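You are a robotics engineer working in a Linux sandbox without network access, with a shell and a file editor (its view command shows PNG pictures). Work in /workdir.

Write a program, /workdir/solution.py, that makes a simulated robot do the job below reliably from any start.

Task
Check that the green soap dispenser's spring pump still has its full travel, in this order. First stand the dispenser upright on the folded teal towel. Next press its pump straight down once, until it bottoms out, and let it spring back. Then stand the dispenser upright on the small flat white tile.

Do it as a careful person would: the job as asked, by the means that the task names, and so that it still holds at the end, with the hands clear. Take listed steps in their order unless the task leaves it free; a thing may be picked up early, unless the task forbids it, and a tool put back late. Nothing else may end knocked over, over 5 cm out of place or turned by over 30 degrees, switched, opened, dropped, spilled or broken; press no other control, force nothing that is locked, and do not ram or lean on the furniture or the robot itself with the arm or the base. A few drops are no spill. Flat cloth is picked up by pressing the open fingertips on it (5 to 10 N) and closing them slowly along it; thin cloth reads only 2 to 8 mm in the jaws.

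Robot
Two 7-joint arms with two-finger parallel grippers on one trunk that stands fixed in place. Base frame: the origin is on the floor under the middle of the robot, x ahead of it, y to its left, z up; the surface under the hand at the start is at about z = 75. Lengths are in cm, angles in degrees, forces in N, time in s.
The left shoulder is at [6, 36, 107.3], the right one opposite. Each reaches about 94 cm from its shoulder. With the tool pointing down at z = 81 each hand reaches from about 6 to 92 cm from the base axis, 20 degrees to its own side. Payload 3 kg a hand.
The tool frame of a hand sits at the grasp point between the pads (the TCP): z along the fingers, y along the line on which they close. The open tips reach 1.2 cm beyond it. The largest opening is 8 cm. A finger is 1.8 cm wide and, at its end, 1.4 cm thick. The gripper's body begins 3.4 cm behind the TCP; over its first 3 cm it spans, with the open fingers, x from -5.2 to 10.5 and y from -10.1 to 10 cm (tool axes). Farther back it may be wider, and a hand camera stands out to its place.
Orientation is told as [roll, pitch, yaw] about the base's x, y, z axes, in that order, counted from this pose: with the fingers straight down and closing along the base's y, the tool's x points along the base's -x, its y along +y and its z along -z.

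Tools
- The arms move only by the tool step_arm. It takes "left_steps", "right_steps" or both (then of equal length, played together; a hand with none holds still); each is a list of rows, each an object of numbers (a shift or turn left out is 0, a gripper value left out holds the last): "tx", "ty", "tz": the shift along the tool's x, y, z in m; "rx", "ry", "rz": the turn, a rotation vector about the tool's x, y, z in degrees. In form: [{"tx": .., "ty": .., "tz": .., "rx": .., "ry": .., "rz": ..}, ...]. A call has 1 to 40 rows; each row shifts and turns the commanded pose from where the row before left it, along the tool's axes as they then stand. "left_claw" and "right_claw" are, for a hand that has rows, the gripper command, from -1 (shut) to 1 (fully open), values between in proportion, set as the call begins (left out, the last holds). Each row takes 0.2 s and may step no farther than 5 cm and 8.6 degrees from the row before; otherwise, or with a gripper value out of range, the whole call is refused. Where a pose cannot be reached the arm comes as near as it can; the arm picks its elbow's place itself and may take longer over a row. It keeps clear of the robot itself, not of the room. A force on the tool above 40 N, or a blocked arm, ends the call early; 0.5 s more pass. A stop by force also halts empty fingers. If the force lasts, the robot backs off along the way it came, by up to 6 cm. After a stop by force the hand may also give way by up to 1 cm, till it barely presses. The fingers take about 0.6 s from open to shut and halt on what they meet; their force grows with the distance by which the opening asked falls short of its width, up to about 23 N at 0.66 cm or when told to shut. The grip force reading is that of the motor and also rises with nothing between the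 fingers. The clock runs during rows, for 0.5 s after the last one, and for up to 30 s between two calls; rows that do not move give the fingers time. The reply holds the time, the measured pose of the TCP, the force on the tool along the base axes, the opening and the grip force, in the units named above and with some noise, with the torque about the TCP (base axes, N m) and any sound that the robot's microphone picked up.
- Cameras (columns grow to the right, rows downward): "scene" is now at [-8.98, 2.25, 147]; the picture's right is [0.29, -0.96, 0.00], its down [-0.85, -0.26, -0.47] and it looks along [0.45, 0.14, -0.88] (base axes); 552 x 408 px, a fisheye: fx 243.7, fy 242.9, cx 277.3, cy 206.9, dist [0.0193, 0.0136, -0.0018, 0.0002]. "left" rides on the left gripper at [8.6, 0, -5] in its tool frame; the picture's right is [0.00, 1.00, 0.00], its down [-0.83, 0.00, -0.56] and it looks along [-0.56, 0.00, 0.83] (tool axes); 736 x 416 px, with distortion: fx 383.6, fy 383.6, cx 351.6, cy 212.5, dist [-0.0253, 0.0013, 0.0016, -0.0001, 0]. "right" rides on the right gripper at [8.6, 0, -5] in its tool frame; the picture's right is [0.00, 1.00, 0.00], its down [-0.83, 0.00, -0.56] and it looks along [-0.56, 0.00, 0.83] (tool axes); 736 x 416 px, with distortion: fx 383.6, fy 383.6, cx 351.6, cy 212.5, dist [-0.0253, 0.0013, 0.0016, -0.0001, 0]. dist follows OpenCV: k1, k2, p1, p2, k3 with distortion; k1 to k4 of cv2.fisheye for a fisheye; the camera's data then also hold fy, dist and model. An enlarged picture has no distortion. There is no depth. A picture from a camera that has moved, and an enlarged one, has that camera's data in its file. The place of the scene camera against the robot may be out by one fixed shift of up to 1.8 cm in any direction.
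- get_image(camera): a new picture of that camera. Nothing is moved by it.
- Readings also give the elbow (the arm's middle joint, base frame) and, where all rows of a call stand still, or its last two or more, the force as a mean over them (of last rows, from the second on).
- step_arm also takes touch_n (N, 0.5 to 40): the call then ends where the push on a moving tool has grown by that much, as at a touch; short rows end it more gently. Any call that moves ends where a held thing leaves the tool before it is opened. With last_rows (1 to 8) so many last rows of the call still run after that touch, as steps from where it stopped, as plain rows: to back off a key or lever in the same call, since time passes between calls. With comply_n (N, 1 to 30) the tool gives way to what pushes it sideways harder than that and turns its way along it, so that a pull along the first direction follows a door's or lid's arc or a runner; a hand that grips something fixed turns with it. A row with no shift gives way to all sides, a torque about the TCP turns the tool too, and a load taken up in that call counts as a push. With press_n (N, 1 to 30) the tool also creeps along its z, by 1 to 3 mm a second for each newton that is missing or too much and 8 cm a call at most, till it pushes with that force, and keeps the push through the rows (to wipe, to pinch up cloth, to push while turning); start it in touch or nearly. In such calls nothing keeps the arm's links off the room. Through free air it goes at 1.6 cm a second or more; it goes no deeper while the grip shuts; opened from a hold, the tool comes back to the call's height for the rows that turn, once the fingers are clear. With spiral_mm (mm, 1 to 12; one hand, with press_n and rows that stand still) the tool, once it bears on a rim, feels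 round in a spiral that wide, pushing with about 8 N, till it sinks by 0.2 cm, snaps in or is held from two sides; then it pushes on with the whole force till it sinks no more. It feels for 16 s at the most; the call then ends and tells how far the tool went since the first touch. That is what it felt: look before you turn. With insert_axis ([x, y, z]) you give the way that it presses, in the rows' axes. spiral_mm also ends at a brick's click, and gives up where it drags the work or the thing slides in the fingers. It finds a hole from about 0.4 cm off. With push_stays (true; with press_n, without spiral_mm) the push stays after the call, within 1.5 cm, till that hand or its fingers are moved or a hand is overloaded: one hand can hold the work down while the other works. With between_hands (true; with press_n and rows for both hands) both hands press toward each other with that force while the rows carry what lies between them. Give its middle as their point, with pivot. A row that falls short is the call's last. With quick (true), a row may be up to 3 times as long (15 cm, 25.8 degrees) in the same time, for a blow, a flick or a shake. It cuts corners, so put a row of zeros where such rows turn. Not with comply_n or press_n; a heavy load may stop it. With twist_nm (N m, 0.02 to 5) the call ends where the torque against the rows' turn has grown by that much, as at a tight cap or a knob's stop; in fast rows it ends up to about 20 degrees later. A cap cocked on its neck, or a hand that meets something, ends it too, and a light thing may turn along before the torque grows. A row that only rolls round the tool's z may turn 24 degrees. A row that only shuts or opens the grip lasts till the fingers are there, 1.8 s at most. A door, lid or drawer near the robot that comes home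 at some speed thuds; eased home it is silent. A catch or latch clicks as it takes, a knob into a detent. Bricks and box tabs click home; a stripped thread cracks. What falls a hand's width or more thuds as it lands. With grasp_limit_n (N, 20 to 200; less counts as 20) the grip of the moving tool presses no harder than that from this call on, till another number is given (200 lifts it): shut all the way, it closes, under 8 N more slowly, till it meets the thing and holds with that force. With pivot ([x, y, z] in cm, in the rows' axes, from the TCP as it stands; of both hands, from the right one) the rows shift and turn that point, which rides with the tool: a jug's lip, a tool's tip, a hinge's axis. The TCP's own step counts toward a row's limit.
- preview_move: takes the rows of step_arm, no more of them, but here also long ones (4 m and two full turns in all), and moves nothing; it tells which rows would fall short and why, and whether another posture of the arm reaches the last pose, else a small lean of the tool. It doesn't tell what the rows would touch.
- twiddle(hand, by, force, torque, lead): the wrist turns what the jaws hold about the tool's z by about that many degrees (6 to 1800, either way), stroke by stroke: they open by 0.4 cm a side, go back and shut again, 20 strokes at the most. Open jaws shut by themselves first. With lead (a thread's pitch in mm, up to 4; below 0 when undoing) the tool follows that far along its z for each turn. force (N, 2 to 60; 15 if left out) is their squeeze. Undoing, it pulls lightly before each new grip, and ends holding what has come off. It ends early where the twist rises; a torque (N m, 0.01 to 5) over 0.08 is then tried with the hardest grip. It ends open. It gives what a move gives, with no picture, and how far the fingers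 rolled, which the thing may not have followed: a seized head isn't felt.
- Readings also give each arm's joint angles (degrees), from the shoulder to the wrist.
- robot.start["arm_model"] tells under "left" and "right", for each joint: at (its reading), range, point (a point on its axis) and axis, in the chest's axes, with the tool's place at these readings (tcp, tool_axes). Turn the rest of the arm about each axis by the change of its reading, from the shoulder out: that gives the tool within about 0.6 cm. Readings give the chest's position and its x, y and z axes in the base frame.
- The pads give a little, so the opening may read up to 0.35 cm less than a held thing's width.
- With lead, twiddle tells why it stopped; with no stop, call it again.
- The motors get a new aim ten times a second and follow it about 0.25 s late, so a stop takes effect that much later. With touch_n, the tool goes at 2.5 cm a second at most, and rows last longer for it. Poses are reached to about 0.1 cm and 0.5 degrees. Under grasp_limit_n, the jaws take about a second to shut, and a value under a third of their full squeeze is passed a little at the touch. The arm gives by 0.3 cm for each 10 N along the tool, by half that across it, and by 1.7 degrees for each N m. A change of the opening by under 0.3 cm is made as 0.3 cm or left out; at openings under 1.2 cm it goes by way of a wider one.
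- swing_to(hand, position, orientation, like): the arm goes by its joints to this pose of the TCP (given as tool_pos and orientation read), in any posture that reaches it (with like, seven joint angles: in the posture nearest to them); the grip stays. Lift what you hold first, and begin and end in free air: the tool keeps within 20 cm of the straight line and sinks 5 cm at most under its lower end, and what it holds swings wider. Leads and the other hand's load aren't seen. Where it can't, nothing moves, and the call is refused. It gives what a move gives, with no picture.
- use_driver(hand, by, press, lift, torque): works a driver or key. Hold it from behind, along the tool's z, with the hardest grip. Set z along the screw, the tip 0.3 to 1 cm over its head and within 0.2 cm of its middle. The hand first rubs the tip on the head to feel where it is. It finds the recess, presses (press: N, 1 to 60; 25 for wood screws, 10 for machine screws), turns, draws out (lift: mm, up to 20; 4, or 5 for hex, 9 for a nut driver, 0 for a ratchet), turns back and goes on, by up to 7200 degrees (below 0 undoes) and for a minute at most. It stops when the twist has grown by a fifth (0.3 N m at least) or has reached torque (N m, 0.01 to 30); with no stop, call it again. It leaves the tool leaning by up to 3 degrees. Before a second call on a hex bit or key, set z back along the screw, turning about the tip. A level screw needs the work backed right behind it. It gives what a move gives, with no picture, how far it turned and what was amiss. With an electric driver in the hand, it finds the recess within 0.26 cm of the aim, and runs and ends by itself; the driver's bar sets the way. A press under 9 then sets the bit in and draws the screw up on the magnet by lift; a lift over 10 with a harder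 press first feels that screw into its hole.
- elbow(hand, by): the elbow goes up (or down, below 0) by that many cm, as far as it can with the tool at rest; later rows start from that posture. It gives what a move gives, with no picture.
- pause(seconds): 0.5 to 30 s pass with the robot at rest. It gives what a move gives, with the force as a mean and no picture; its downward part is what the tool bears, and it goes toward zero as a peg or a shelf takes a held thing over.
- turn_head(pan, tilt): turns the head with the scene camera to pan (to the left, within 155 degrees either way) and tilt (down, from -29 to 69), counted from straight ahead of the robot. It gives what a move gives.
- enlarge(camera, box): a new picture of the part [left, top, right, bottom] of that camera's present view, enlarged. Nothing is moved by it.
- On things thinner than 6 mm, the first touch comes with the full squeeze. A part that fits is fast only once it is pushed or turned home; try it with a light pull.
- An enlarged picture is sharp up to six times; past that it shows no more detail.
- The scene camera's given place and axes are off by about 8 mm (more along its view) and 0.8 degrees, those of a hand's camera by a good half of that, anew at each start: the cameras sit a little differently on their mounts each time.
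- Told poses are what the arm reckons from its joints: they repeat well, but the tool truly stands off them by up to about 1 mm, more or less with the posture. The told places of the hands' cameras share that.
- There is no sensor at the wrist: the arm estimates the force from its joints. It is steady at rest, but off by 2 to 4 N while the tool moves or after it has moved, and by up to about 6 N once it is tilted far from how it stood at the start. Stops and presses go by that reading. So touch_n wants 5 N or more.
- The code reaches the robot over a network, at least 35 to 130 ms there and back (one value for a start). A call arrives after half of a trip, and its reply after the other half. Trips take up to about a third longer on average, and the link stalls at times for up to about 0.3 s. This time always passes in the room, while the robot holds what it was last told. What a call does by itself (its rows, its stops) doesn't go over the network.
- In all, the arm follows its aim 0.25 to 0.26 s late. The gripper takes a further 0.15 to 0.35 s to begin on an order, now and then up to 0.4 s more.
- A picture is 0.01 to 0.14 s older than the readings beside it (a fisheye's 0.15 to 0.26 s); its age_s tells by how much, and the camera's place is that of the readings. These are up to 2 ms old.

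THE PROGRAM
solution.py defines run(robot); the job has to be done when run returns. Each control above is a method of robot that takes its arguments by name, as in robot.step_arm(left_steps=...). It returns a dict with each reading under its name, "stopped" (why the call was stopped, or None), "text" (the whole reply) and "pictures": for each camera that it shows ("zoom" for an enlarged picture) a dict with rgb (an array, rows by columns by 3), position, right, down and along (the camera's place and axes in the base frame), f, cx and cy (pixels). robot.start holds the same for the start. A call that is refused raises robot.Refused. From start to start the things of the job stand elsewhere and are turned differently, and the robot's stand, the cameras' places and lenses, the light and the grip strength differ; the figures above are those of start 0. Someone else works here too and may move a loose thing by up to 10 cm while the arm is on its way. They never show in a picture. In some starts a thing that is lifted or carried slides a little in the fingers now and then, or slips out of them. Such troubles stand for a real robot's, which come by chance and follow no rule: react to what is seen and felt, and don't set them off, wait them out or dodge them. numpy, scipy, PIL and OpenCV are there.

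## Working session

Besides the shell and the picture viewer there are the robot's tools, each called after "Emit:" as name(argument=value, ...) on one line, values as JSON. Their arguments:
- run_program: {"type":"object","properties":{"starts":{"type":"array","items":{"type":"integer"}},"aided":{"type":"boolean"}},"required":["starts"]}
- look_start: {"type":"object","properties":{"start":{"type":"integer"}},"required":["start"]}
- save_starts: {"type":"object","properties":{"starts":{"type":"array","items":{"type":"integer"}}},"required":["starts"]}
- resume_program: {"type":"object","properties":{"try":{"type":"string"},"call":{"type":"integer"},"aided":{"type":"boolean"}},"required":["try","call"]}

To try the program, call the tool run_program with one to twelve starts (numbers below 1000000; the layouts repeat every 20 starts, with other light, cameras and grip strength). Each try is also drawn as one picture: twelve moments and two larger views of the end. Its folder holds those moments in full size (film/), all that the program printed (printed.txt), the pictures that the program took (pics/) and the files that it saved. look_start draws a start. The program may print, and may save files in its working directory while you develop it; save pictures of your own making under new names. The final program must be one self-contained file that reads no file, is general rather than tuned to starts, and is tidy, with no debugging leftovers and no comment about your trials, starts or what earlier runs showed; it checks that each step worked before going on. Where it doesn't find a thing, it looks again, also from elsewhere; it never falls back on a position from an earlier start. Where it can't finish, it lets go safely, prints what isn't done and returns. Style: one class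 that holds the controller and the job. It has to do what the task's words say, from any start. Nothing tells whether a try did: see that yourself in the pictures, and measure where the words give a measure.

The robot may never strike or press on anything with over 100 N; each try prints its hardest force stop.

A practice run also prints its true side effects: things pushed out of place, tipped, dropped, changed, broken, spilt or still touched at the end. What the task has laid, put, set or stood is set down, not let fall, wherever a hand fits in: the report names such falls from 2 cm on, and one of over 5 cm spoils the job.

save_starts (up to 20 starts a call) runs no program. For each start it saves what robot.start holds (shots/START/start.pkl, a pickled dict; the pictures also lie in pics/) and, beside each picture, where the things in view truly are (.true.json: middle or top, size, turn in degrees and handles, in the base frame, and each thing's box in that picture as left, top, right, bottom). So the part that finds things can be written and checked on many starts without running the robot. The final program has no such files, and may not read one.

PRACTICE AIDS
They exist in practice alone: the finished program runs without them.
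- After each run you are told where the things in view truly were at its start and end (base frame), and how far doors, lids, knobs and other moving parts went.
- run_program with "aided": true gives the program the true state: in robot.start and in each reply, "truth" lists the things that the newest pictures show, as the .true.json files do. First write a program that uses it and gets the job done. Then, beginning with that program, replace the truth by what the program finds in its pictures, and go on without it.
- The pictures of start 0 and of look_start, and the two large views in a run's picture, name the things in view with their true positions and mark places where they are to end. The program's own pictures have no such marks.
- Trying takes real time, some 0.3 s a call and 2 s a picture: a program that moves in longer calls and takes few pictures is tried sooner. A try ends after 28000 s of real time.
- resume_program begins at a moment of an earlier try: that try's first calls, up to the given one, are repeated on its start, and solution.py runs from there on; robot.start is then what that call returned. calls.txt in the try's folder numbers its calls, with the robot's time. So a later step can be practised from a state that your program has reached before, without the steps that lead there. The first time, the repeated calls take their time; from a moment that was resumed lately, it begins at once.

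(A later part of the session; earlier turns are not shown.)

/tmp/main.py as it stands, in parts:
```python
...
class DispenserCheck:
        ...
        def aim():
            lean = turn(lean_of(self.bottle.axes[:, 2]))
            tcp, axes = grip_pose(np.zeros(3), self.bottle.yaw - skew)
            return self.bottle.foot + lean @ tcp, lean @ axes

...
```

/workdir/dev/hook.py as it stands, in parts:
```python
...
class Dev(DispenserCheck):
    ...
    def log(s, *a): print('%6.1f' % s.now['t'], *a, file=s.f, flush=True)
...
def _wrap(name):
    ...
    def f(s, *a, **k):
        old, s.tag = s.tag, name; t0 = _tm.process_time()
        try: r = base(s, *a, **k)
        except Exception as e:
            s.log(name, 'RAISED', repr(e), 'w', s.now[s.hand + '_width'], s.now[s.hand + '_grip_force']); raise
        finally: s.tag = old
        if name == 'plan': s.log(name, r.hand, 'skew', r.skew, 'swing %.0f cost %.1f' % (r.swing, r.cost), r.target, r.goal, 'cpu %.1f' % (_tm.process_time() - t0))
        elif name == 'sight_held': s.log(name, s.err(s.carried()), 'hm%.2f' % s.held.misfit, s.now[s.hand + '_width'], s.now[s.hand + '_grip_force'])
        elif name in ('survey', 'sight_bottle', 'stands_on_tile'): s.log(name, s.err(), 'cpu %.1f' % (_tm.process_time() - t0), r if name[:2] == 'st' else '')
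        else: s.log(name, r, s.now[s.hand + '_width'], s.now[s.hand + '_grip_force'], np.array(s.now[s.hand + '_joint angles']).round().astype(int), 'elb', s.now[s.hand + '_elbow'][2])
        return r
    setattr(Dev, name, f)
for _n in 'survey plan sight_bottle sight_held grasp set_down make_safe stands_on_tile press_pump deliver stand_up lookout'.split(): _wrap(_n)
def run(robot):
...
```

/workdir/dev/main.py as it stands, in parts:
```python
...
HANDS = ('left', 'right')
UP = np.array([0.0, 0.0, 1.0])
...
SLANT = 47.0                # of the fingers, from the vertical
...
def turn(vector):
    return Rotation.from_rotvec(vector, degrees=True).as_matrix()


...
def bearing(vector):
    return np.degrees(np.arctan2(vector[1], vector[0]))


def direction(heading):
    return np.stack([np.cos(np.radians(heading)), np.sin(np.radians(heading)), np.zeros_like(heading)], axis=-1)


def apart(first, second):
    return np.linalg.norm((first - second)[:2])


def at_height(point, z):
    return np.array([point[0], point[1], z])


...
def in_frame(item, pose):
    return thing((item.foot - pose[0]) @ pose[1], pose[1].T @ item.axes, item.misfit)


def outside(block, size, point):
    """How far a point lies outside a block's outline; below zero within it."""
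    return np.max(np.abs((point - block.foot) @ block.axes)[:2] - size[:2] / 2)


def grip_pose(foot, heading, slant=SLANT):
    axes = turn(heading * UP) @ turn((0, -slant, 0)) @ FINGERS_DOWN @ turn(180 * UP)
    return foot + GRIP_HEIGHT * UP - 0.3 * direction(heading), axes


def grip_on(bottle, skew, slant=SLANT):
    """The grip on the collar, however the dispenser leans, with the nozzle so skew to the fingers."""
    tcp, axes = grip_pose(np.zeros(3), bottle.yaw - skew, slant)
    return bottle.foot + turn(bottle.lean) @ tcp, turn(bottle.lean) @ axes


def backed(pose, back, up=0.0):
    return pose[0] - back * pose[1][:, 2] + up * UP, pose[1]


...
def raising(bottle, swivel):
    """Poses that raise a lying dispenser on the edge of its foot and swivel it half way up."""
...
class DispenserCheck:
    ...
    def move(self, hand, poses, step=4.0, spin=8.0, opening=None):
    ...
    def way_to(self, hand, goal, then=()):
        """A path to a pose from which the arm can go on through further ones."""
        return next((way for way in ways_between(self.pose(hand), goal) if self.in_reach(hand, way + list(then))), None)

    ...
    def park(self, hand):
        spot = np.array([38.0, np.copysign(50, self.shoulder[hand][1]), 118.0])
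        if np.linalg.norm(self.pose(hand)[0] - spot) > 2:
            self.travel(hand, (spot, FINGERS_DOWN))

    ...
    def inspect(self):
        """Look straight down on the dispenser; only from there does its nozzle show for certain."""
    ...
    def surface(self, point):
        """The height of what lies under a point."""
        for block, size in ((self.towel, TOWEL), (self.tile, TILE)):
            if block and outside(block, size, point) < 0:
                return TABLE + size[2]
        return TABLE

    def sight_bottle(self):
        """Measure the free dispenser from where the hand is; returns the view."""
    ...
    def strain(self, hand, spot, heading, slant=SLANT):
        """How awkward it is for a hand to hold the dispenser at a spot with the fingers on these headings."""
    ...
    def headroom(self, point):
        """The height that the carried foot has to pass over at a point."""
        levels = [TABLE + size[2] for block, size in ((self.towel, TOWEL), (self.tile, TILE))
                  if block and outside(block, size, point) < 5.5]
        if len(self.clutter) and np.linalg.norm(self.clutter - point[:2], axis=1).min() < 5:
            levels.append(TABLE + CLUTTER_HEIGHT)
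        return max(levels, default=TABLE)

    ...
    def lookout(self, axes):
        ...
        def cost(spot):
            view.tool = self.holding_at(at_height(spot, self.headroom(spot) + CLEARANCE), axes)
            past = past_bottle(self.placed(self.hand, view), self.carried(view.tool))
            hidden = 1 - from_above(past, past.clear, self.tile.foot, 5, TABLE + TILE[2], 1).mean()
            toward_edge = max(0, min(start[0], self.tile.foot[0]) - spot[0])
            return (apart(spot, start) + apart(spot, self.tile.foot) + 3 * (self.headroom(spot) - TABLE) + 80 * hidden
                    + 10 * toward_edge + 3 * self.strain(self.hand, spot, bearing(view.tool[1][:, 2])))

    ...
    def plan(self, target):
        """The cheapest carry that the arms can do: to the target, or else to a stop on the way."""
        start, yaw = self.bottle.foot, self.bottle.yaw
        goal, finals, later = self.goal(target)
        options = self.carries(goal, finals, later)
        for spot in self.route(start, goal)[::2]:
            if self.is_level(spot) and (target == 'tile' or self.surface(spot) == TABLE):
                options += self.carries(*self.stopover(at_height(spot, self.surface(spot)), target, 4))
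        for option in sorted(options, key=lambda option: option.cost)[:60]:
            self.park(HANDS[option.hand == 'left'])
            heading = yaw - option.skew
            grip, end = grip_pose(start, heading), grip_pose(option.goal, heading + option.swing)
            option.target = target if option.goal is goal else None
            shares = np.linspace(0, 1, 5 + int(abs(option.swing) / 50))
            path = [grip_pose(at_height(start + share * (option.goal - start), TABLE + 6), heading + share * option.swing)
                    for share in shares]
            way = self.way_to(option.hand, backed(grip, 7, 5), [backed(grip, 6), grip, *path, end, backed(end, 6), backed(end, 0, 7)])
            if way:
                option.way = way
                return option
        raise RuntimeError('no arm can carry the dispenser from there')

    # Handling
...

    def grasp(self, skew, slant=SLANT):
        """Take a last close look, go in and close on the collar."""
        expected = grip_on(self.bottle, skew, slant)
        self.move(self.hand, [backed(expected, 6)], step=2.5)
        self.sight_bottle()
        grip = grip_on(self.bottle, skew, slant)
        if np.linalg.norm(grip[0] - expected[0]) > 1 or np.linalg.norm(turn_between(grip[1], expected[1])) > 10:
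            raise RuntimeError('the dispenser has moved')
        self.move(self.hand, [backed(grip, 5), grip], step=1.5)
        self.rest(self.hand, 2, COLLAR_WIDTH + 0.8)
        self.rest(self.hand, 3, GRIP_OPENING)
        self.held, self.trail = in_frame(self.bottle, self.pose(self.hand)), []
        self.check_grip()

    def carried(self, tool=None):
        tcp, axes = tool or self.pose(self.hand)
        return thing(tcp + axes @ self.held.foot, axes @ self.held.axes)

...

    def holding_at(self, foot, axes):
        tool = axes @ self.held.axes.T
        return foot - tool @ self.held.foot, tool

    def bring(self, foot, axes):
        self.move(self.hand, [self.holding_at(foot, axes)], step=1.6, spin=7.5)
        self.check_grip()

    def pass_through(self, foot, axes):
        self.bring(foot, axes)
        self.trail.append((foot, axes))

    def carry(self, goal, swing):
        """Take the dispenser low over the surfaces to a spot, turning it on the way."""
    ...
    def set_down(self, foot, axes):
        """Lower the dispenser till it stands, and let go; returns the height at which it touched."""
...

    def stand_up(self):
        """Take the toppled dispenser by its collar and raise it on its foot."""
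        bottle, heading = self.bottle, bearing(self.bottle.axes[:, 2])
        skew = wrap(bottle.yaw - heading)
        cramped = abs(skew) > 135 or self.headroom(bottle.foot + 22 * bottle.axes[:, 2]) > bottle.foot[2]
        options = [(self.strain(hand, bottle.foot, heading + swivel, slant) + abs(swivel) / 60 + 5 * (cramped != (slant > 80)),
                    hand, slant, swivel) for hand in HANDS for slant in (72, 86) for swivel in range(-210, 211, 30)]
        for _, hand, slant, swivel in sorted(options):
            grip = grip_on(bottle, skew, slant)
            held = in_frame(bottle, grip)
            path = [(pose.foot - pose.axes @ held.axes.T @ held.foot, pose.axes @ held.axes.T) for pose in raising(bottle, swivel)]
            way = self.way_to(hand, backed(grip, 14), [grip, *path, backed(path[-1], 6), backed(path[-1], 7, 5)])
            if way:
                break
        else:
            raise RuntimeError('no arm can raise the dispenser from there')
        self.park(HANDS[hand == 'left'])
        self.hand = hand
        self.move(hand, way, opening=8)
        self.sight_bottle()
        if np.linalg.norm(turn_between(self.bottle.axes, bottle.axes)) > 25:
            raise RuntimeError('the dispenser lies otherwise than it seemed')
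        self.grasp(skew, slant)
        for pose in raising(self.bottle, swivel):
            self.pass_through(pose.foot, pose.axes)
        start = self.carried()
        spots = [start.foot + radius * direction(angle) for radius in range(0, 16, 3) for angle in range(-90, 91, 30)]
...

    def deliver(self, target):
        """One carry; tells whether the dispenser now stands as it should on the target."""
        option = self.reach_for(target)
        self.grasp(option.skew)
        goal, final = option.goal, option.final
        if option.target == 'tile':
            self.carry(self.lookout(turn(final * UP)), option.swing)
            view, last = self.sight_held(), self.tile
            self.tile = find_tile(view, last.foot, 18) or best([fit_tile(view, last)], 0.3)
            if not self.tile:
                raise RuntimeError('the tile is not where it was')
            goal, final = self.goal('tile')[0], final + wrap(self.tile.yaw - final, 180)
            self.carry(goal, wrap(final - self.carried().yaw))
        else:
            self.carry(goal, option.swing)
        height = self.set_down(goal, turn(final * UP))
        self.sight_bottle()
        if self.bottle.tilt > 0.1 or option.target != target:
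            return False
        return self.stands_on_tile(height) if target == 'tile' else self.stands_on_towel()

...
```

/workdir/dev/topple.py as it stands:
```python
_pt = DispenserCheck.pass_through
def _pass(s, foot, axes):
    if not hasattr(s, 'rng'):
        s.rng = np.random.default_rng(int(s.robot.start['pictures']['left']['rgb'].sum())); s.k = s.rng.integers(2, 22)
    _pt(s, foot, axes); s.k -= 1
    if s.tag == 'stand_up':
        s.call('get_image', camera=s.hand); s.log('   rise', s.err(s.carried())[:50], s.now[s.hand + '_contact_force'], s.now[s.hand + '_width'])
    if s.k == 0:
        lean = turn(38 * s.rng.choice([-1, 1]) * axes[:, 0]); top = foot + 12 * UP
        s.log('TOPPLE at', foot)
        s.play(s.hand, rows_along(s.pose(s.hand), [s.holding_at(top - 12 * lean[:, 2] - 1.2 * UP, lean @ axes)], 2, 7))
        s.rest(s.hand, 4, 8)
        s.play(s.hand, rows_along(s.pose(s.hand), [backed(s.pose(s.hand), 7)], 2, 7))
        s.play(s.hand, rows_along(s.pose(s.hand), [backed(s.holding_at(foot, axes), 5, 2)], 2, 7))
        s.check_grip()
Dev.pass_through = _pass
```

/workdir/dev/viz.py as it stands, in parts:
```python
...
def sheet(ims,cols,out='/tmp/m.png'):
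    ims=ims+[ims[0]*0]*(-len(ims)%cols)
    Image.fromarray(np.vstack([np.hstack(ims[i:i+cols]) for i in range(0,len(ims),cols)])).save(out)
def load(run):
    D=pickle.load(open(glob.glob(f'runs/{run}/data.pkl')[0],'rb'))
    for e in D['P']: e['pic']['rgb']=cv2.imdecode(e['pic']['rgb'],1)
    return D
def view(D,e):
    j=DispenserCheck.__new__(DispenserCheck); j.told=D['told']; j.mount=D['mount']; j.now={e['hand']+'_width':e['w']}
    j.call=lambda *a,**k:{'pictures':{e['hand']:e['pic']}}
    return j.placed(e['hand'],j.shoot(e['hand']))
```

```bash
cd /workdir && python - <<'E'
p='/workdir/dev/main.py'; s=open(p).read()
def rep(a,b):
    global s
    assert s.count(a)==1,(s.count(a),a)
    s=s.replace(a,b)
def between(a,b,new):
    global s
    i=s.index(a); j=s.index(b,i); s=s[:i]+new+s[j:]
rep("def grip_on(bottle, skew, slant=SLANT):","def grip_on(bottle, skew, slant=SLANT, roll=0):")
rep("    return bottle.foot + turn(bottle.lean) @ tcp, turn(bottle.lean) @ axes","    return bottle.foot + turn(bottle.lean) @ tcp, turn(bottle.lean) @ axes @ turn(roll * UP)")
rep("    def grasp(self, skew, slant=SLANT):","    def grasp(self, *style):")
rep("expected = grip_on(self.bottle, skew, slant)","expected = grip_on(self.bottle, *style)")
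rep("        grip = grip_on(self.bottle, skew, slant)\n        if np","        grip = grip_on(self.bottle, *style)\n        if np")
rep('''def outside(block''','''def tool_for(held, foot, axes):
    """The tool's pose that puts a held thing at a pose."""
    tool = axes @ held.axes.T
    return foot - tool @ held.foot, tool


def outside(block''')
between("    def holding_at(self","    def bring(self","")
s=s.replace("self.holding_at(","tool_for(self.held, ")
between("    def stand_up(self):","    def deliver(self, target):",'''    def stand_up(self):
        """Take the toppled dispenser by its collar and raise it on its foot."""
        (hand, way, style, swivel), expected = self.plan_raising(), self.bottle
        self.hand = hand
        self.move(hand, way, opening=8)
        self.sight_bottle()
        if self.bottle.axes[:, 2] @ expected.axes[:, 2] < 0.9:
            raise RuntimeError('the dispenser lies otherwise than it seemed')
        self.grasp(*style)
        for pose in raising(self.bottle, swivel):
            self.pass_through(pose.foot, pose.axes)
        start = self.carried()
        spots = [start.foot + radius * direction(angle) for radius in range(0, 16, 3) for angle in range(-90, 91, 30)]
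        spot = next(filter(self.is_level, spots), self.towel.foot)
        self.carry(spot, 0)
        self.set_down(at_height(spot, self.surface(spot)), turn(start.yaw * UP))
        self.inspect()

''')
rep('''        raise RuntimeError('no arm can carry the dispenser from there')
''','''        self.bottle = None
        raise RuntimeError('no arm can carry the dispenser from there')

    def plan_raising(self):
        """A hand, its way, a grip from above and a swivel with which the lying dispenser can be raised."""
        bottle, heading = self.bottle, bearing(self.bottle.axes[:, 2])
        cramped = self.headroom(bottle.foot + 22 * bottle.axes[:, 2]) > bottle.foot[2]
        grips = ((72, 0, 6 * cramped), (86, 0, 2), (64, 180, 4))
        for hand in sorted(HANDS, key=lambda hand: apart(bottle.foot, self.shoulder[hand])):
            self.park(HANDS[hand == 'left'])
            options = [(cost + self.strain(hand, bottle.foot, heading + swivel, slant) + abs(swivel) / 60, slant, roll, swivel)
                       for slant, roll, cost in grips for swivel in range(-210, 211, 30)]
            for _, slant, roll, swivel in sorted(options):
                grip = grip_on(bottle, heading, slant, roll)
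                path = [tool_for(in_frame(bottle, grip), pose.foot, pose.axes) for pose in raising(bottle, swivel)]
                way = self.way_to(hand, backed(grip, 14), [grip, *path, backed(path[-1], 6), backed(path[-1], 7, 5)])
                if way:
                    return hand, way, (slant, roll), swivel
        self.bottle = None
        raise RuntimeError('no arm can raise the dispenser from there')
''')
rep('''def grip_on(bottle, skew, slant=SLANT, roll=0):
    """The grip on the collar, however the dispenser leans, with the nozzle so skew to the fingers."""
    tcp, axes = grip_pose(np.zeros(3), bottle.yaw - skew, slant)''','''def grip_on(bottle, heading, slant=SLANT, roll=0):
    """The grip on the collar, however the dispenser leans."""
    tcp, axes = grip_pose(np.zeros(3), heading, slant)''')
rep('''    def grasp(self, *style):
        """Take a last close look, go in and close on the collar."""
        expected = grip_on(self.bottle, *style)''','''    def grasp(self, aim):
        """Take a last close look, go in to the grip that aim gives for the dispenser's pose, and close on the collar."""
        expected = aim(self.bottle)''')
rep("        grip = grip_on(self.bottle, *style)\n","        grip = aim(self.bottle)\n")
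rep("        self.grasp(*style)","        self.grasp(lambda bottle: grip_on(bottle, bearing(bottle.axes[:, 2]), *style))")
rep("        self.grasp(option.skew)","        self.grasp(lambda bottle: grip_on(bottle, bottle.yaw - option.skew))")
open(p,'w').write(s)
p='/workdir/dev/topple.py'; s=open(p).read()
s=s.replace("s.holding_at(","tool_for(s.held, ").replace("    if s.tag == 'stand_up':","    if 0:").replace("integers(2, 22)","integers(2, 30)")
open(p,'w').write(s)
p='/workdir/dev/hook.py'; s=open(p).read()
s=s.replace("stand_up lookout'","stand_up lookout plan_raising'").replace("        if name == 'plan': s.log","        if name == 'plan_raising': s.log(name, r[0], r[2:])\n        elif name == 'plan': s.log")
open(p,'w').write(s)
E
cat > dev/sum.py <<'E'
import sys,glob,re
for d in sorted(glob.glob('/workdir/runs/%s*'%sys.argv[1])):
    L=open(d+'/log.txt').read().splitlines(); print('==',d[14:],L[-1][:80])
    for l in L:
        if re.search(sys.argv[2] if len(sys.argv)>2 else 'RAISED|TOPPLE|plan_raising|SWING|Trace|Error',l) and 'deliver RAISED' not in l or 'deliver RAISED' in l and 'RAISED' not in prev: print('  ',l[:130])
        prev=l
E
cat dev/main.py dev/hook.py dev/topple.py > solution.py
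```

```text
(no output)
```

Emit:
run_program(starts=[16,7,21,23,24,31,33,37], aided=true)

```text
start 16: the program ran to its end; ended at 278 s after 289 calls; force stops 0; side effects: none; picture: runs/016_start16/film.png
truly, at the start (base frame, cm): soap dispenser middle [57.7, 21.6, 81.8], turned 157.0 degrees; folded hand towel middle [78.4, 13.8, 77.7], turned 169.0 degrees; soap dispenser pump middle [58.6, 21.2, 90.8], slid to -0.0 (shut 0.0, open 1.3); swatch tile middle [71.2, -40.1, 75.3], turned 146.0 degrees
truly, at the end (base frame, cm): soap dispenser middle [71.1, -39.9, 82.5], turned 146.0 degrees; folded hand towel middle [78.4, 13.9, 77.7], turned 169.0 degrees; soap dispenser pump middle [71.9, -40.5, 91.4], slid to -0.0 (shut 0.0, open 1.3); swatch tile middle [71.2, -40.1, 75.3], turned 146.0 degrees
truly, parts that move: soap dispenser pump slides from 0 (shut) to 13 (open) mm: -0 at the start, -0 to 13 on the way, -0 at the end; powder compact lid turns from 0 (shut) to 125 (open) degrees: 110 at the start, 110 to 110 on the way, 110 at the end; top left desk drawer slides from 0 (shut) to 380 (open) mm: 0 at the start, 0 to 0 on the way, 0 at the end; mirror head turns from 0 (shut) to 50 (open) degrees: 0 at the start, 0 to 0 on the way, 0 at the end; mirror light button slides from 0 (shut) to 2 (open) mm: -0 at the start, -0 to -0 on the way, -0 at the end; locking flap turns from 0 (shut) to 100 (open) degrees: -0 at the start, -0 to -0 on the way, -0 at the end
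The pump bottomed out 1.2 cm down (full travel: 1.3 cm) and sprang back.
Setback: the right arm was stopped: stopped in row 2 (right hand): the held thing left the tool; the commanded pose is now the measured one.
Setback: the collar is not in the jaws.
Setback: the dispenser has moved.
Setback: things are not as they were.
Setback: the left arm was stopped: stopped in row 2 (left hand): the held thing left the tool; the commanded pose is now the measured one.
Setback: the right arm was stopped: stopped in row 2 (right hand): the held thing left the tool; the commanded pose is now the measured one.
All steps are done.

start 7: the program ran to its end; ended at 147 s after 128 calls; force stops 0; side effects: none; picture: runs/016_start7/film.png
truly, at the start (base frame, cm): soap dispenser middle [65.0, 25.2, 81.8], turned 115.0 degrees; folded hand towel middle [59.1, -13.7, 77.7], turned -41.0 degrees; soap dispenser pump middle [65.4, 24.3, 90.8], slid to -0.0 (shut 0.0, open 1.3); swatch tile middle [61.0, -44.9, 75.3], turned 38.0 degrees; powder compact lid middle [80.6, 19.0, 79.9], turned to 110.0 degrees (shut 0.0, open 125.0); powder compact middle [75.0, 19.8, 75.6], turned -98.0 degrees
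truly, at the end (base frame, cm): soap dispenser middle [61.0, -44.9, 82.5], turned 38.0 degrees; folded hand towel middle [59.1, -13.7, 77.7], turned -41.0 degrees; soap dispenser pump middle [60.2, -45.5, 91.4], slid to -0.0 (shut 0.0, open 1.3); swatch tile middle [61.0, -44.9, 75.3], turned 38.0 degrees
truly, parts that move: soap dispenser pump slides from 0 (shut) to 13 (open) mm: -0 at the start, -0 to 13 on the way, -0 at the end; powder compact lid turns from 0 (shut) to 125 (open) degrees: 110 at the start, 110 to 110 on the way, 110 at the end; mirror head turns from 0 (shut) to 50 (open) degrees: 0 at the start, 0 to 0 on the way, 0 at the end; mirror light button slides from 0 (shut) to 2 (open) mm: -0 at the start, -0 to -0 on the way, -0 at the end; sanitiser start button slides from 0 (shut) to 2 (open) mm: -0 at the start, -0 to -0 on the way, -0 at the end; top left desk drawer slides from 0 (shut) to 380 (open) mm: 0 at the start, 0 to 0 on the way, 0 at the end
The pump bottomed out 1.2 cm down (full travel: 1.3 cm) and sprang back.
Setback: the collar is not in the jaws.
All steps are done.

start 21: the program ran to its end; ended at 251 s after 229 calls; force stops 0; side effects: none; picture: runs/016_start21/film.png
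truly, at the start (base frame, cm): soap dispenser middle [47.3, 23.5, 81.8], turned 70.0 degrees; folded hand towel middle [74.9, -10.4, 77.7], turned 107.0 degrees; soap dispenser pump middle [47.0, 22.6, 90.8], slid to -0.0 (shut 0.0, open 1.3); swatch tile middle [51.6, -11.8, 75.3], turned -53.0 degrees; powder compact lid middle [68.0, 21.2, 79.9], turned to 110.0 degrees (shut 0.0, open 125.0); powder compact middle [62.4, 22.0, 75.6], turned -98.0 degrees; lipstick cap middle [80.0, 36.0, 80.1], turned -89.0 degrees; lid middle [75.5, 46.5, 79.8], turned -70.0 degrees
truly, at the end (base frame, cm): soap dispenser middle [51.5, -11.9, 82.5], turned 128.0 degrees; folded hand towel middle [74.9, -10.4, 77.7], turned 107.0 degrees; soap dispenser pump middle [52.1, -12.7, 91.4], slid to -0.0 (shut 0.0, open 1.3); swatch tile middle [51.6, -11.8, 75.3], turned -53.0 degrees
truly, parts that move: soap dispenser pump slides from 0 (shut) to 13 (open) mm: -0 at the start, -0 to 13 on the way, -0 at the end; powder compact lid turns from 0 (shut) to 125 (open) degrees: 110 at the start, 110 to 110 on the way, 110 at the end; top left desk drawer slides from 0 (shut) to 380 (open) mm: 0 at the start, 0 to 0 on the way, 0 at the end; mirror light button slides from 0 (shut) to 2 (open) mm: -0 at the start, -0 to -0 on the way, -0 at the end; mirror head turns from 0 (shut) to 50 (open) degrees: 0 at the start, 0 to 0 on the way, 0 at the end
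Setback: the collar is not in the jaws.
Setback: the collar is not in the jaws.
Setback: the collar is not in the jaws.
Setback: the collar is not in the jaws.
Setback: the right arm fell short.
Setback: the right arm fell short.
The pump bottomed out 1.1 cm down (full travel: 1.3 cm) and sprang back.
Setback: the collar is not in the jaws.
All steps are done.

start 23: the program ran to its end; ended at 457 s after 2239 calls; force stops 0; side effects: hand soap tipped; hand soap was dropped, not set down; picture: runs/016_start23/film.png
truly, at the start (base frame, cm): soap dispenser middle [73.4, 21.8, 81.8], turned 26.0 degrees; folded hand towel middle [82.9, -10.5, 77.7], turned 68.0 degrees; soap dispenser pump middle [72.5, 21.4, 90.8], slid to -0.0 (shut 0.0, open 1.3); swatch tile middle [70.9, -36.5, 75.3], turned 138.0 degrees
truly, at the end (base frame, cm): soap dispenser middle [75.7, 14.3, 77.4], turned 33.0 degrees; folded hand towel middle [82.9, -10.5, 77.7], turned 68.0 degrees; soap dispenser pump middle [79.8, 6.2, 77.4], slid to -0.0 (shut 0.0, open 1.3); swatch tile middle [70.9, -36.5, 75.3], turned 138.0 degrees
truly, parts that move: soap dispenser pump slides from 0 (shut) to 13 (open) mm: -0 at the start, -0 to -0 on the way, -0 at the end; powder compact lid turns from 0 (shut) to 125 (open) degrees: 110.1 at the start, 110.1 to 110.1 on the way, 110.1 at the end; mirror light button slides from 0 (shut) to 2 (open) mm: -0 at the start, -0 to -0 on the way, -0 at the end; top left desk drawer slides from 0 (shut) to 380 (open) mm: 0 at the start, 0 to 0 on the way, 0 at the end; sanitiser lid turns from 0 (shut) to 105 (open) degrees: -0 at the start, -0 to -0 on the way, -0 at the end
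Setback: the collar is not in the jaws.
Setback: no arm can raise the dispenser from there.
Setback: no arm can raise the dispenser from there.
Setback: no arm can raise the dispenser from there.
Setback: no arm can raise the dispenser from there.
Setback: no arm can raise the dispenser from there.
Setback: no arm can raise the dispenser from there.
Setback: no arm can raise the dispenser from there.
Setback: no arm can raise the dispenser from there.
Setback: no arm can raise the dispenser from there.
Setback: no arm can raise the dispenser from there.
Setback: no arm can raise the dispenser from there.
Not done: stand the dispenser on the towel; press the pump; stand the dispenser on the tile.

start 24: the program ran to its end; ended at 195 s after 172 calls; force stops 0; side effects: none; picture: runs/016_start24/film.png
truly, at the start (base frame, cm): soap dispenser middle [47.0, 0.7, 81.8], turned -110.0 degrees; folded hand towel middle [65.1, -20.6, 77.7], turned 108.0 degrees; soap dispenser pump middle [47.3, 1.6, 90.8], slid to -0.0 (shut 0.0, open 1.3); swatch tile middle [45.1, -55.0, 75.3], turned 8.0 degrees
truly, at the end (base frame, cm): soap dispenser middle [45.1, -54.9, 82.5], turned 8.0 degrees; folded hand towel middle [65.1, -20.6, 77.7], turned 108.0 degrees; soap dispenser pump middle [44.1, -55.0, 91.4], slid to -0.0 (shut 0.0, open 1.3); swatch tile middle [45.1, -55.0, 75.3], turned 8.0 degrees
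truly, parts that move: soap dispenser pump slides from 0 (shut) to 13 (open) mm: -0 at the start, -0 to 13 on the way, -0 at the end; powder compact lid turns from 0 (shut) to 125 (open) degrees: 110 at the start, 110 to 110 on the way, 110 at the end; carry handle turns from 0 (shut) to 90 (open) degrees: 41.6 at the start, 41.6 to 41.6 on the way, 41.6 at the end
The pump bottomed out 1.2 cm down (full travel: 1.3 cm) and sprang back.
Setback: the collar is not in the jaws.
All steps are done.

start 31: the program ran to its end; ended at 252 s after 396 calls; force stops 0; side effects: hand soap tipped; picture: runs/016_start31/film.png
truly, at the start (base frame, cm): soap dispenser middle [51.4, 19.0, 81.8], turned -118.0 degrees; folded hand towel middle [73.2, -11.2, 77.7], turned 78.0 degrees; soap dispenser pump middle [51.9, 19.9, 90.8], slid to -0.0 (shut 0.0, open 1.3); swatch tile middle [49.8, -26.8, 75.3], turned -3.0 degrees; powder compact lid middle [70.8, 26.2, 79.9], turned to 110.1 degrees (shut 0.0, open 125.0); powder compact middle [65.2, 27.0, 75.6], turned -98.0 degrees
truly, at the end (base frame, cm): soap dispenser middle [67.2, -9.6, 83.0], turned 164.0 degrees; folded hand towel middle [73.2, -11.2, 77.7], turned 78.0 degrees; soap dispenser pump middle [65.6, -18.5, 82.9], slid to -0.0 (shut 0.0, open 1.3); swatch tile middle [49.8, -26.8, 75.3], turned -3.0 degrees
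truly, parts that move: soap dispenser pump slides from 0 (shut) to 13 (open) mm: -0 at the start, -0 to -0 on the way, -0 at the end; powder compact lid turns from 0 (shut) to 125 (open) degrees: 110.1 at the start, 110.1 to 110.1 on the way, 110.1 at the end
Setback: the collar is not in the jaws.
Setback: the dispenser has moved.
Setback: the dispenser has moved.
Setback: the dispenser has moved.
Setback: the dispenser has moved.
Setback: the collar is not in the jaws.
Setback: the dispenser has moved.
Setback: the dispenser has moved.
Setback: the dispenser has moved.
Setback: the collar is not in the jaws.
Setback: the dispenser has moved.
Setback: the dispenser has moved.
Setback: the collar is not in the jaws.
Setback: the dispenser has moved.
Setback: the dispenser has moved.
Setback: the collar is not in the jaws.
Setback: the dispenser has moved.
Setback: the dispenser has moved.
Setback: the collar is not in the jaws.
Setback: the dispenser has moved.
Setback: the dispenser has moved.
Setback: the collar is not in the jaws.
Setback: the dispenser has moved.
Not done: stand the dispenser on the towel; press the pump; stand the dispenser on the tile.

start 33: the program ran to its end; ended at 234 s after 263 calls; force stops 0; side effects: none; picture: runs/016_start33/film.png
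truly, at the start (base frame, cm): soap dispenser middle [64.6, 30.2, 81.8], turned 163.0 degrees; folded hand towel middle [70.5, -30.6, 77.7], turned -88.0 degrees; soap dispenser pump middle [65.5, 29.9, 90.8], slid to -0.0 (shut 0.0, open 1.3); swatch tile middle [75.9, -50.8, 75.3], turned -16.0 degrees; lipstick cap middle [85.0, 36.0, 80.1], turned -89.0 degrees; powder compact lid middle [87.7, 21.2, 79.9], turned to 110.1 degrees (shut 0.0, open 125.0); powder compact middle [82.1, 22.0, 75.6], turned -98.0 degrees; lipstick middle [85.0, 36.0, 78.3], turned -89.0 degrees; lid middle [80.5, 46.5, 79.8], turned -70.0 degrees
truly, at the end (base frame, cm): soap dispenser middle [76.1, -50.7, 82.5], turned 163.0 degrees; folded hand towel middle [70.5, -30.6, 77.7], turned -88.0 degrees; soap dispenser pump middle [77.0, -51.0, 91.4], slid to -0.0 (shut 0.0, open 1.3); swatch tile middle [75.9, -50.8, 75.3], turned -16.0 degrees
truly, parts that move: soap dispenser pump slides from 0 (shut) to 13 (open) mm: -0 at the start, -0 to 13 on the way, -0 at the end; powder compact lid turns from 0 (shut) to 125 (open) degrees: 110.1 at the start, 110.1 to 110.1 on the way, 110.1 at the end; sanitiser start button slides from 0 (shut) to 2 (open) mm: -0 at the start, -0 to -0 on the way, -0 at the end; top left desk drawer slides from 0 (shut) to 380 (open) mm: 0 at the start, 0 to 0 on the way, 0 at the end; carry handle turns from 0 (shut) to 90 (open) degrees: 41.6 at the start, 41.6 to 41.6 on the way, 41.6 at the end; puff case lid turns from 0 (shut) to 184 (open) degrees: 184 at the start, 184 to 184 on the way, 184 at the end; locking flap turns from 0 (shut) to 100 (open) degrees: -0 at the start, -0 to -0 on the way, -0 at the end
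Setback: the collar is not in the jaws.
The pump bottomed out 1.1 cm down (full travel: 1.3 cm) and sprang back.
All steps are done.

start 37: the program ran to its end; ended at 292 s after 242 calls; force stops 0; side effects: none; picture: runs/016_start37/film.png
truly, at the start (base frame, cm): soap dispenser middle [36.5, 13.5, 81.8], turned -138.0 degrees; folded hand towel middle [57.2, 3.7, 77.7], turned -82.0 degrees; soap dispenser pump middle [37.2, 14.1, 90.8], slid to -0.0 (shut 0.0, open 1.3); swatch tile middle [58.6, -15.6, 75.3], turned -15.0 degrees; powder compact lid middle [75.6, 37.6, 79.9], turned to 110.0 degrees (shut 0.0, open 125.0); powder compact middle [70.0, 38.4, 75.6], turned -98.0 degrees; lipstick cap middle [80.0, 41.0, 80.1], turned -89.0 degrees
truly, at the end (base frame, cm): soap dispenser middle [58.9, -15.6, 82.4], turned 165.0 degrees; folded hand towel middle [57.2, 3.8, 77.7], turned -82.0 degrees; soap dispenser pump middle [59.8, -15.8, 91.4], slid to -0.0 (shut 0.0, open 1.3); swatch tile middle [58.6, -15.6, 75.3], turned -15.0 degrees
truly, parts that move: soap dispenser pump slides from 0 (shut) to 13 (open) mm: -0 at the start, -0 to 13 on the way, -0 at the end; powder compact lid turns from 0 (shut) to 125 (open) degrees: 110 at the start, 110 to 110 on the way, 110 at the end; carry handle turns from 0 (shut) to 90 (open) degrees: 41.6 at the start, 41.6 to 41.6 on the way, 41.6 at the end; puff case lid turns from 0 (shut) to 184 (open) degrees: 184 at the start, 184 to 184 on the way, 184 at the end
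The pump bottomed out 1.2 cm down (full travel: 1.3 cm) and sprang back.
Setback: the collar is not in the jaws.
Setback: the towel has moved.
All steps are done.
```

```bash
cd /workdir && python dev/sum.py 016
```

```text
== 016_start16  278.1 END [-0.1  0.2  7.2] yaw 0.0 tilt 0
     93.1 deliver RAISED RuntimeError('the right arm was stopped: stopped in row 2 (right hand): the held thing left the tool; the co
    112.5 TOPPLE at [74.11  0.42 82.5 ]
    121.0 deliver RAISED RuntimeError('the collar is not in the jaws') w 7.96 0.1
    126.9 plan_raising right ((86, 0), 0)
    140.7 grasp RAISED RuntimeError('the dispenser has moved') w 7.99 0.0
    140.7 stand_up RAISED RuntimeError('the dispenser has moved') w 7.99 0.0
    146.1 deliver RAISED RuntimeError('things are not as they were') w 7.99 0.2
    167.6 plan_raising left ((86, 0), -60)
    195.3 stand_up RAISED RuntimeError('the left arm was stopped: stopped in row 2 (left hand): the held thing left the tool; the com
    230.5 deliver RAISED RuntimeError('the right arm was stopped: stopped in row 2 (right hand): the held thing left the tool; the co
== 016_start21  251.4 END [-0.1 -0.1  7.2] yaw 1.0 tilt 0
     39.8 deliver RAISED RuntimeError('the collar is not in the jaws') w 2.28 9.1
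     59.2 TOPPLE at [62.17  5.66 82.5 ]
     67.3 deliver RAISED RuntimeError('the collar is not in the jaws') w 8.0 0.1
     92.0 deliver RAISED RuntimeError('the collar is not in the jaws') w 2.4 20.4
    109.4 deliver RAISED RuntimeError('the collar is not in the jaws') w 2.32 32.6
    142.8 set_down RAISED RuntimeError('the right arm fell short') w 2.96 33.0
    145.2 make_safe RAISED RuntimeError('the right arm fell short') w 2.96 32.2
    204.2 deliver RAISED RuntimeError('the collar is not in the jaws') w 2.32 0.1
== 016_start23  456.7 END [ 4.8 50.8  2.1] yaw 75.0 tilt 90
     44.1 TOPPLE at [74.61 16.2  77.  ]
     51.5 deliver RAISED RuntimeError('the collar is not in the jaws') w 7.99 0.0
     66.4 plan_raising RAISED RuntimeError('no arm can raise the dispenser from there') w 7.94 0.0
     66.4 stand_up RAISED RuntimeError('no arm can raise the dispenser from there') w 7.94 0.0
    102.7 plan_raising RAISED RuntimeError('no arm can raise the dispenser from there') w 7.94 0.0
    102.7 stand_up RAISED RuntimeError('no arm can raise the dispenser from there') w 7.94 0.0
    138.4 plan_raising RAISED RuntimeError('no arm can raise the dispenser from there') w 7.94 0.1
    138.4 stand_up RAISED RuntimeError('no arm can raise the dispenser from there') w 7.94 0.1
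    174.2 plan_raising RAISED RuntimeError('no arm can raise the dispenser from there') w 7.94 0.0
    174.2 stand_up RAISED RuntimeError('no arm can raise the dispenser from there') w 7.94 0.0
    209.9 plan_raising RAISED RuntimeError('no arm can raise the dispenser from there') w 7.94 0.0
    209.9 stand_up RAISED RuntimeError('no arm can raise the dispenser from there') w 7.94 0.0
    245.6 plan_raising RAISED RuntimeError('no arm can raise the dispenser from there') w 7.94 0.1
    245.6 stand_up RAISED RuntimeError('no arm can raise the dispenser from there') w 7.94 0.1
    280.7 plan_raising RAISED RuntimeError('no arm can raise the dispenser from there') w 7.94 0.2
    280.7 stand_up RAISED RuntimeError('no arm can raise the dispenser from there') w 7.94 0.2
    316.9 plan_raising RAISED RuntimeError('no arm can raise the dispenser from there') w 7.94 0.0
    316.9 stand_up RAISED RuntimeError('no arm can raise the dispenser from there') w 7.94 0.0
    354.4 plan_raising RAISED RuntimeError('no arm can raise the dispenser from there') w 7.94 0.2
    354.4 stand_up RAISED RuntimeError('no arm can raise the dispenser from there') w 7.94 0.2
    389.8 plan_raising RAISED RuntimeError('no arm can raise the dispenser from there') w 7.94 0.0
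    389.8 stand_up RAISED RuntimeError('no arm can raise the dispenser from there') w 7.94 0.0
    425.1 plan_raising RAISED RuntimeError('no arm can raise the dispenser from there') w 7.94 0.0
    425.1 stand_up RAISED RuntimeError('no arm can raise the dispenser from there') w 7.94 0.0
== 016_start24  195.3 END [0.  0.1 7.2] yaw 0.0 tilt 0
    108.8 TOPPLE at [ 52.35 -41.99  77.  ]
    116.6 deliver RAISED RuntimeError('the collar is not in the jaws') w 7.98 0.0
    123.1 plan_raising right ((86, 0), -30)
== 016_start31  251.5 END [17.4 17.2  7.7] yaw -13.0 tilt 90
     43.5 TOPPLE at [68.7  -7.89 82.5 ]
     51.2 deliver RAISED RuntimeError('the collar is not in the jaws') w 8.0 0.0
     65.3 plan_raising right ((86, 0), -60)
     76.5 grasp RAISED RuntimeError('the dispenser has moved') w 8.0 0.0
     76.5 stand_up RAISED RuntimeError('the dispenser has moved') w 8.0 0.0
     78.2 plan_raising right ((86, 0), -60)
     81.1 grasp RAISED RuntimeError('the dispenser has moved') w 8.0 0.0
     81.1 stand_up RAISED RuntimeError('the dispenser has moved') w 8.0 0.0
     82.8 plan_raising right ((86, 0), -60)
     85.6 grasp RAISED RuntimeError('the dispenser has moved') w 8.0 0.1
     85.6 stand_up RAISED RuntimeError('the dispenser has moved') w 8.0 0.1
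     87.5 plan_raising right ((72, 0), -60)
     90.7 grasp RAISED RuntimeError('the dispenser has moved') w 8.0 0.0
     90.7 stand_up RAISED RuntimeError('the dispenser has moved') w 8.0 0.0
     92.8 plan_raising right ((86, 0), -60)
    101.2 grasp RAISED RuntimeError('the collar is not in the jaws') w 2.33 0.0
    101.2 stand_up RAISED RuntimeError('the collar is not in the jaws') w 2.33 0.0
    106.5 plan_raising right ((86, 0), -60)
    110.9 grasp RAISED RuntimeError('the dispenser has moved') w 7.97 0.2
    110.9 stand_up RAISED RuntimeError('the dispenser has moved') w 7.97 0.2
    113.3 plan_raising right ((72, 0), -60)
    116.3 grasp RAISED RuntimeError('the dispenser has moved') w 7.97 0.1
    116.3 stand_up RAISED RuntimeError('the dispenser has moved') w 7.97 0.1
    118.0 plan_raising right ((86, 0), -90)
    121.2 grasp RAISED RuntimeError('the dispenser has moved') w 7.97 0.1
    121.2 stand_up RAISED RuntimeError('the dispenser has moved') w 7.97 0.1
    123.1 plan_raising right ((86, 0), -60)
    131.3 grasp RAISED RuntimeError('the collar is not in the jaws') w 2.36 0.0
    131.3 stand_up RAISED RuntimeError('the collar is not in the jaws') w 2.36 0.0
    136.7 plan_raising right ((86, 0), -60)
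    140.3 grasp RAISED RuntimeError('the dispenser has moved') w 7.97 0.0
    140.3 stand_up RAISED RuntimeError('the dispenser has moved') w 7.97 0.0
    142.2 plan_raising right ((72, 0), -60)
    145.1 grasp RAISED RuntimeError('the dispenser has moved') w 7.97 0.0
    145.1 stand_up RAISED RuntimeError('the dispenser has moved') w 7.97 0.0
    147.1 plan_raising right ((86, 0), -90)
    156.0 grasp RAISED RuntimeError('the collar is not in the jaws') w 2.33 0.0
    156.0 stand_up RAISED RuntimeError('the collar is not in the jaws') w 2.33 0.0
    161.4 plan_raising right ((86, 0), -60)
    164.9 grasp RAISED RuntimeError('the dispenser has moved') w 8.0 0.1
    164.9 stand_up RAISED RuntimeError('the dispenser has moved') w 8.0 0.1
    166.9 plan_raising right ((72, 0), -60)
    170.6 grasp RAISED RuntimeError('the dispenser has moved') w 8.0 0.0
    170.6 stand_up RAISED RuntimeError('the dispenser has moved') w 8.0 0.0
    172.2 plan_raising right ((86, 0), -90)
    182.2 grasp RAISED RuntimeError('the collar is not in the jaws') w 2.39 0.0
    182.2 stand_up RAISED RuntimeError('the collar is not in the jaws') w 2.39 0.0
    187.4 plan_raising right ((86, 0), -60)
    191.0 grasp RAISED RuntimeError('the dispenser has moved') w 8.0 0.1
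    191.0 stand_up RAISED RuntimeError('the dispenser has moved') w 8.0 0.1
    193.0 plan_raising right ((72, 0), -60)
    196.2 grasp RAISED RuntimeError('the dispenser has moved') w 8.0 0.1
    196.2 stand_up RAISED RuntimeError('the dispenser has moved') w 8.0 0.1
    197.8 plan_raising right ((86, 0), -90)
    208.0 grasp RAISED RuntimeError('the collar is not in the jaws') w 2.29 0.0
    208.0 stand_up RAISED RuntimeError('the collar is not in the jaws') w 2.29 0.0
    213.2 plan_raising right ((86, 0), -60)
    216.8 grasp RAISED RuntimeError('the dispenser has moved') w 8.0 0.1
    216.8 stand_up RAISED RuntimeError('the dispenser has moved') w 8.0 0.1
    218.7 plan_raising right ((72, 0), -60)
    221.9 grasp RAISED RuntimeError('the dispenser has moved') w 8.0 0.1
    221.9 stand_up RAISED RuntimeError('the dispenser has moved') w 8.0 0.1
    223.7 plan_raising right ((86, 0), -60)
    232.4 grasp RAISED RuntimeError('the collar is not in the jaws') w 2.33 0.0
    232.4 stand_up RAISED RuntimeError('the collar is not in the jaws') w 2.33 0.0
    237.5 plan_raising right ((86, 0), -60)
    241.1 grasp RAISED RuntimeError('the dispenser has moved') w 8.0 0.0
    241.1 stand_up RAISED RuntimeError('the dispenser has moved') w 8.0 0.0
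== 016_start33  234.1 END [0.2 0.1 7.2] yaw -1.0 tilt 0
     59.0 TOPPLE at [66.74  0.78 77.  ]
     68.1 deliver RAISED RuntimeError('the collar is not in the jaws') w 7.99 0.0
     94.3 plan_raising left ((72, 0), -30)
== 016_start37  291.6 END [0.3 0.  7.1] yaw 0.0 tilt 0
     89.8 TOPPLE at [58.51 -9.4  82.5 ]
     97.7 deliver RAISED RuntimeError('the collar is not in the jaws') w 7.99 0.0
    111.7 plan_raising right ((86, 0), 30)
    138.1 stand_up RAISED RuntimeError('the towel has moved') w 3.04 27.4
    191.3 plan_raising right ((86, 0), 0)
== 016_start7  146.6 END [0.  0.  7.2] yaw 0.0 tilt 0
     98.5 TOPPLE at [ 58.07 -27.68  82.5 ]
    106.7 deliver RAISED RuntimeError('the collar is not in the jaws') w 8.01 0.1
```

```bash
cd /workdir; grep -v "   p " runs/016_start31/log.txt | sed -n '/TOPPLE/,$p' | grep "sight_b\|survey" | cut -c1-75 | head -9; echo; sed -n '/TOPPLE/,$p' runs/016_start16/log.txt | grep "sight_b\|survey" | cut -c1-75 | head -8; echo; sed -n '/138.1/,/191.3/p' runs/016_start37/log.txt | cut -c1-125 | grep -v STOP | head -12; cat > /tmp/a.py <<'E'
import sys; sys.path.insert(0,'dev')
from viz import *
ims=[]
for run,ts in (('016_start31',(60,77)),('016_start16',(126,147))):
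  D=load(run)
  for i,e in enumerate(D['P']):
    if ts[0]<e['t']<ts[1] and e['tag']=='sight_bottle':
        v=view(D,e); print(run,i,e['t'])
        ims.append(cv2.resize(np.clip(np.abs(v.rgb)**.7*190,0,255).astype(np.uint8),None,fx=.6,fy=.6))
sheet(ims[:9],3)
E
python /tmp/a.py
```

```text
  57.6 sight_bottle  B[1.05 3.13 1.38] y162.5 m0.26 t87.5/90 W[0.18 0.12 0.
  74.4 sight_bottle  B[2.   4.88 1.89] y166.8 m0.13 t85.0/90 W[0.16 0.55 0.
  76.5 sight_bottle  B[1.97 5.45 0.82] y174.3 m0.03 t85.6/90 W[0.1  0.39 0.
  79.8 sight_bottle  B[1.83 5.43 1.65] y166.6 m0.09 t82.2/90 W[0.09 0.51 0.
  81.1 sight_bottle  B[1.8  5.54 0.66] y178.6 m0.02 t82.1/90 W[0.06 0.39 0.
  84.2 sight_bottle  B[1.65 5.3  1.66] y170.2 m0.11 t80.2/90 W[0.05 0.51 0.
  85.6 sight_bottle  B[1.74 5.54 0.66] y178.3 m0.02 t80.0/90 W[0.01 0.4  0.
  89.2 sight_bottle  B[1.81 5.83 1.27] y178.3 m0.06 t84.0/90 W[0.04 0.39 0.
  90.7 sight_bottle  B[1.65 5.7  0.02] y-175.3 m0.03 t91.6/90 W[-0.18  0.34

 126.9 sight_bottle  B[ 0.07  0.11 -0.36] y179.7 m0.01 t67.3/67 W[0.19 0.16
 138.9 sight_bottle  B[-0.08  0.09 -0.1 ] y-180.0 m0.00 t66.4/67 W[ 0.14 -0
 140.7 sight_bottle  B[1.86 3.87 6.73] y117.2 m0.01 t7.7/90 W[-0.03 -0.6   
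 146.1 sight_bottle  B[-0.06  0.12  0.02] y-178.8 m0.01 t91.0/90 W[0.13 0.0
 172.9 sight_bottle  B[-0.06  0.19  0.07] y-177.4 m0.00 t89.6/90 W[0.13 0.0
 174.7 sight_bottle  B[-0.07  0.17  0.08] y-175.2 m0.01 t89.9/90 W[0.13 0.0
 201.2 sight_bottle  B[-0.1   0.1  -0.05] y179.0 m0.00 t0.0/0 W[-0.41  0.35
 213.3 sight_bottle  B[-0.01  0.12 -0.05] y0.0 m0.01 t0.0/0 W[0.28 0.51 0. 

 138.1 sight_held  B[ 0.1  -0.15  0.2 ] y-177.2 m0.00 t1.0/2 W[0.71 0.62 0.  ] y-2.3 m0.02 T[0.21 0.29 0.  ] y0.2 m0.01 hm0.0
 138.1 stand_up RAISED RuntimeError('the towel has moved') w 3.04 27.4
 168.7 sight_bottle  B[ 0.01  0.08 -0.05] y-0.0 m0.09 t10.4/69 W None T[0.21 0.29 0.  ] y0.2 m0.01 cpu 0.9 
 168.7 make_safe None 7.99 0.0 [ 12  16  13 121  19  35 107] elb 135.49
 183.4 survey  B[ 0.01  0.08 -0.05] y-0.0 m0.09 t10.4/69 W[0.15 0.04 0.  ] y-0.6 m0.05 T[0.21 0.29 0.  ] y0.2 m0.01 cpu 0.8 
 191.3 sight_bottle  B[-0.07 -0.06 -0.02] y179.9 m0.01 t68.7/69 W[0.15 0.04 0.  ] y-0.6 m0.05 T[0.21 0.29 0.  ] y0.2 m0.01 cp
016_start31 11 74.4
016_start31 12 76.5
016_start16 19 126.9
016_start16 20 138.9
016_start16 21 140.7
016_start16 22 146.1
```

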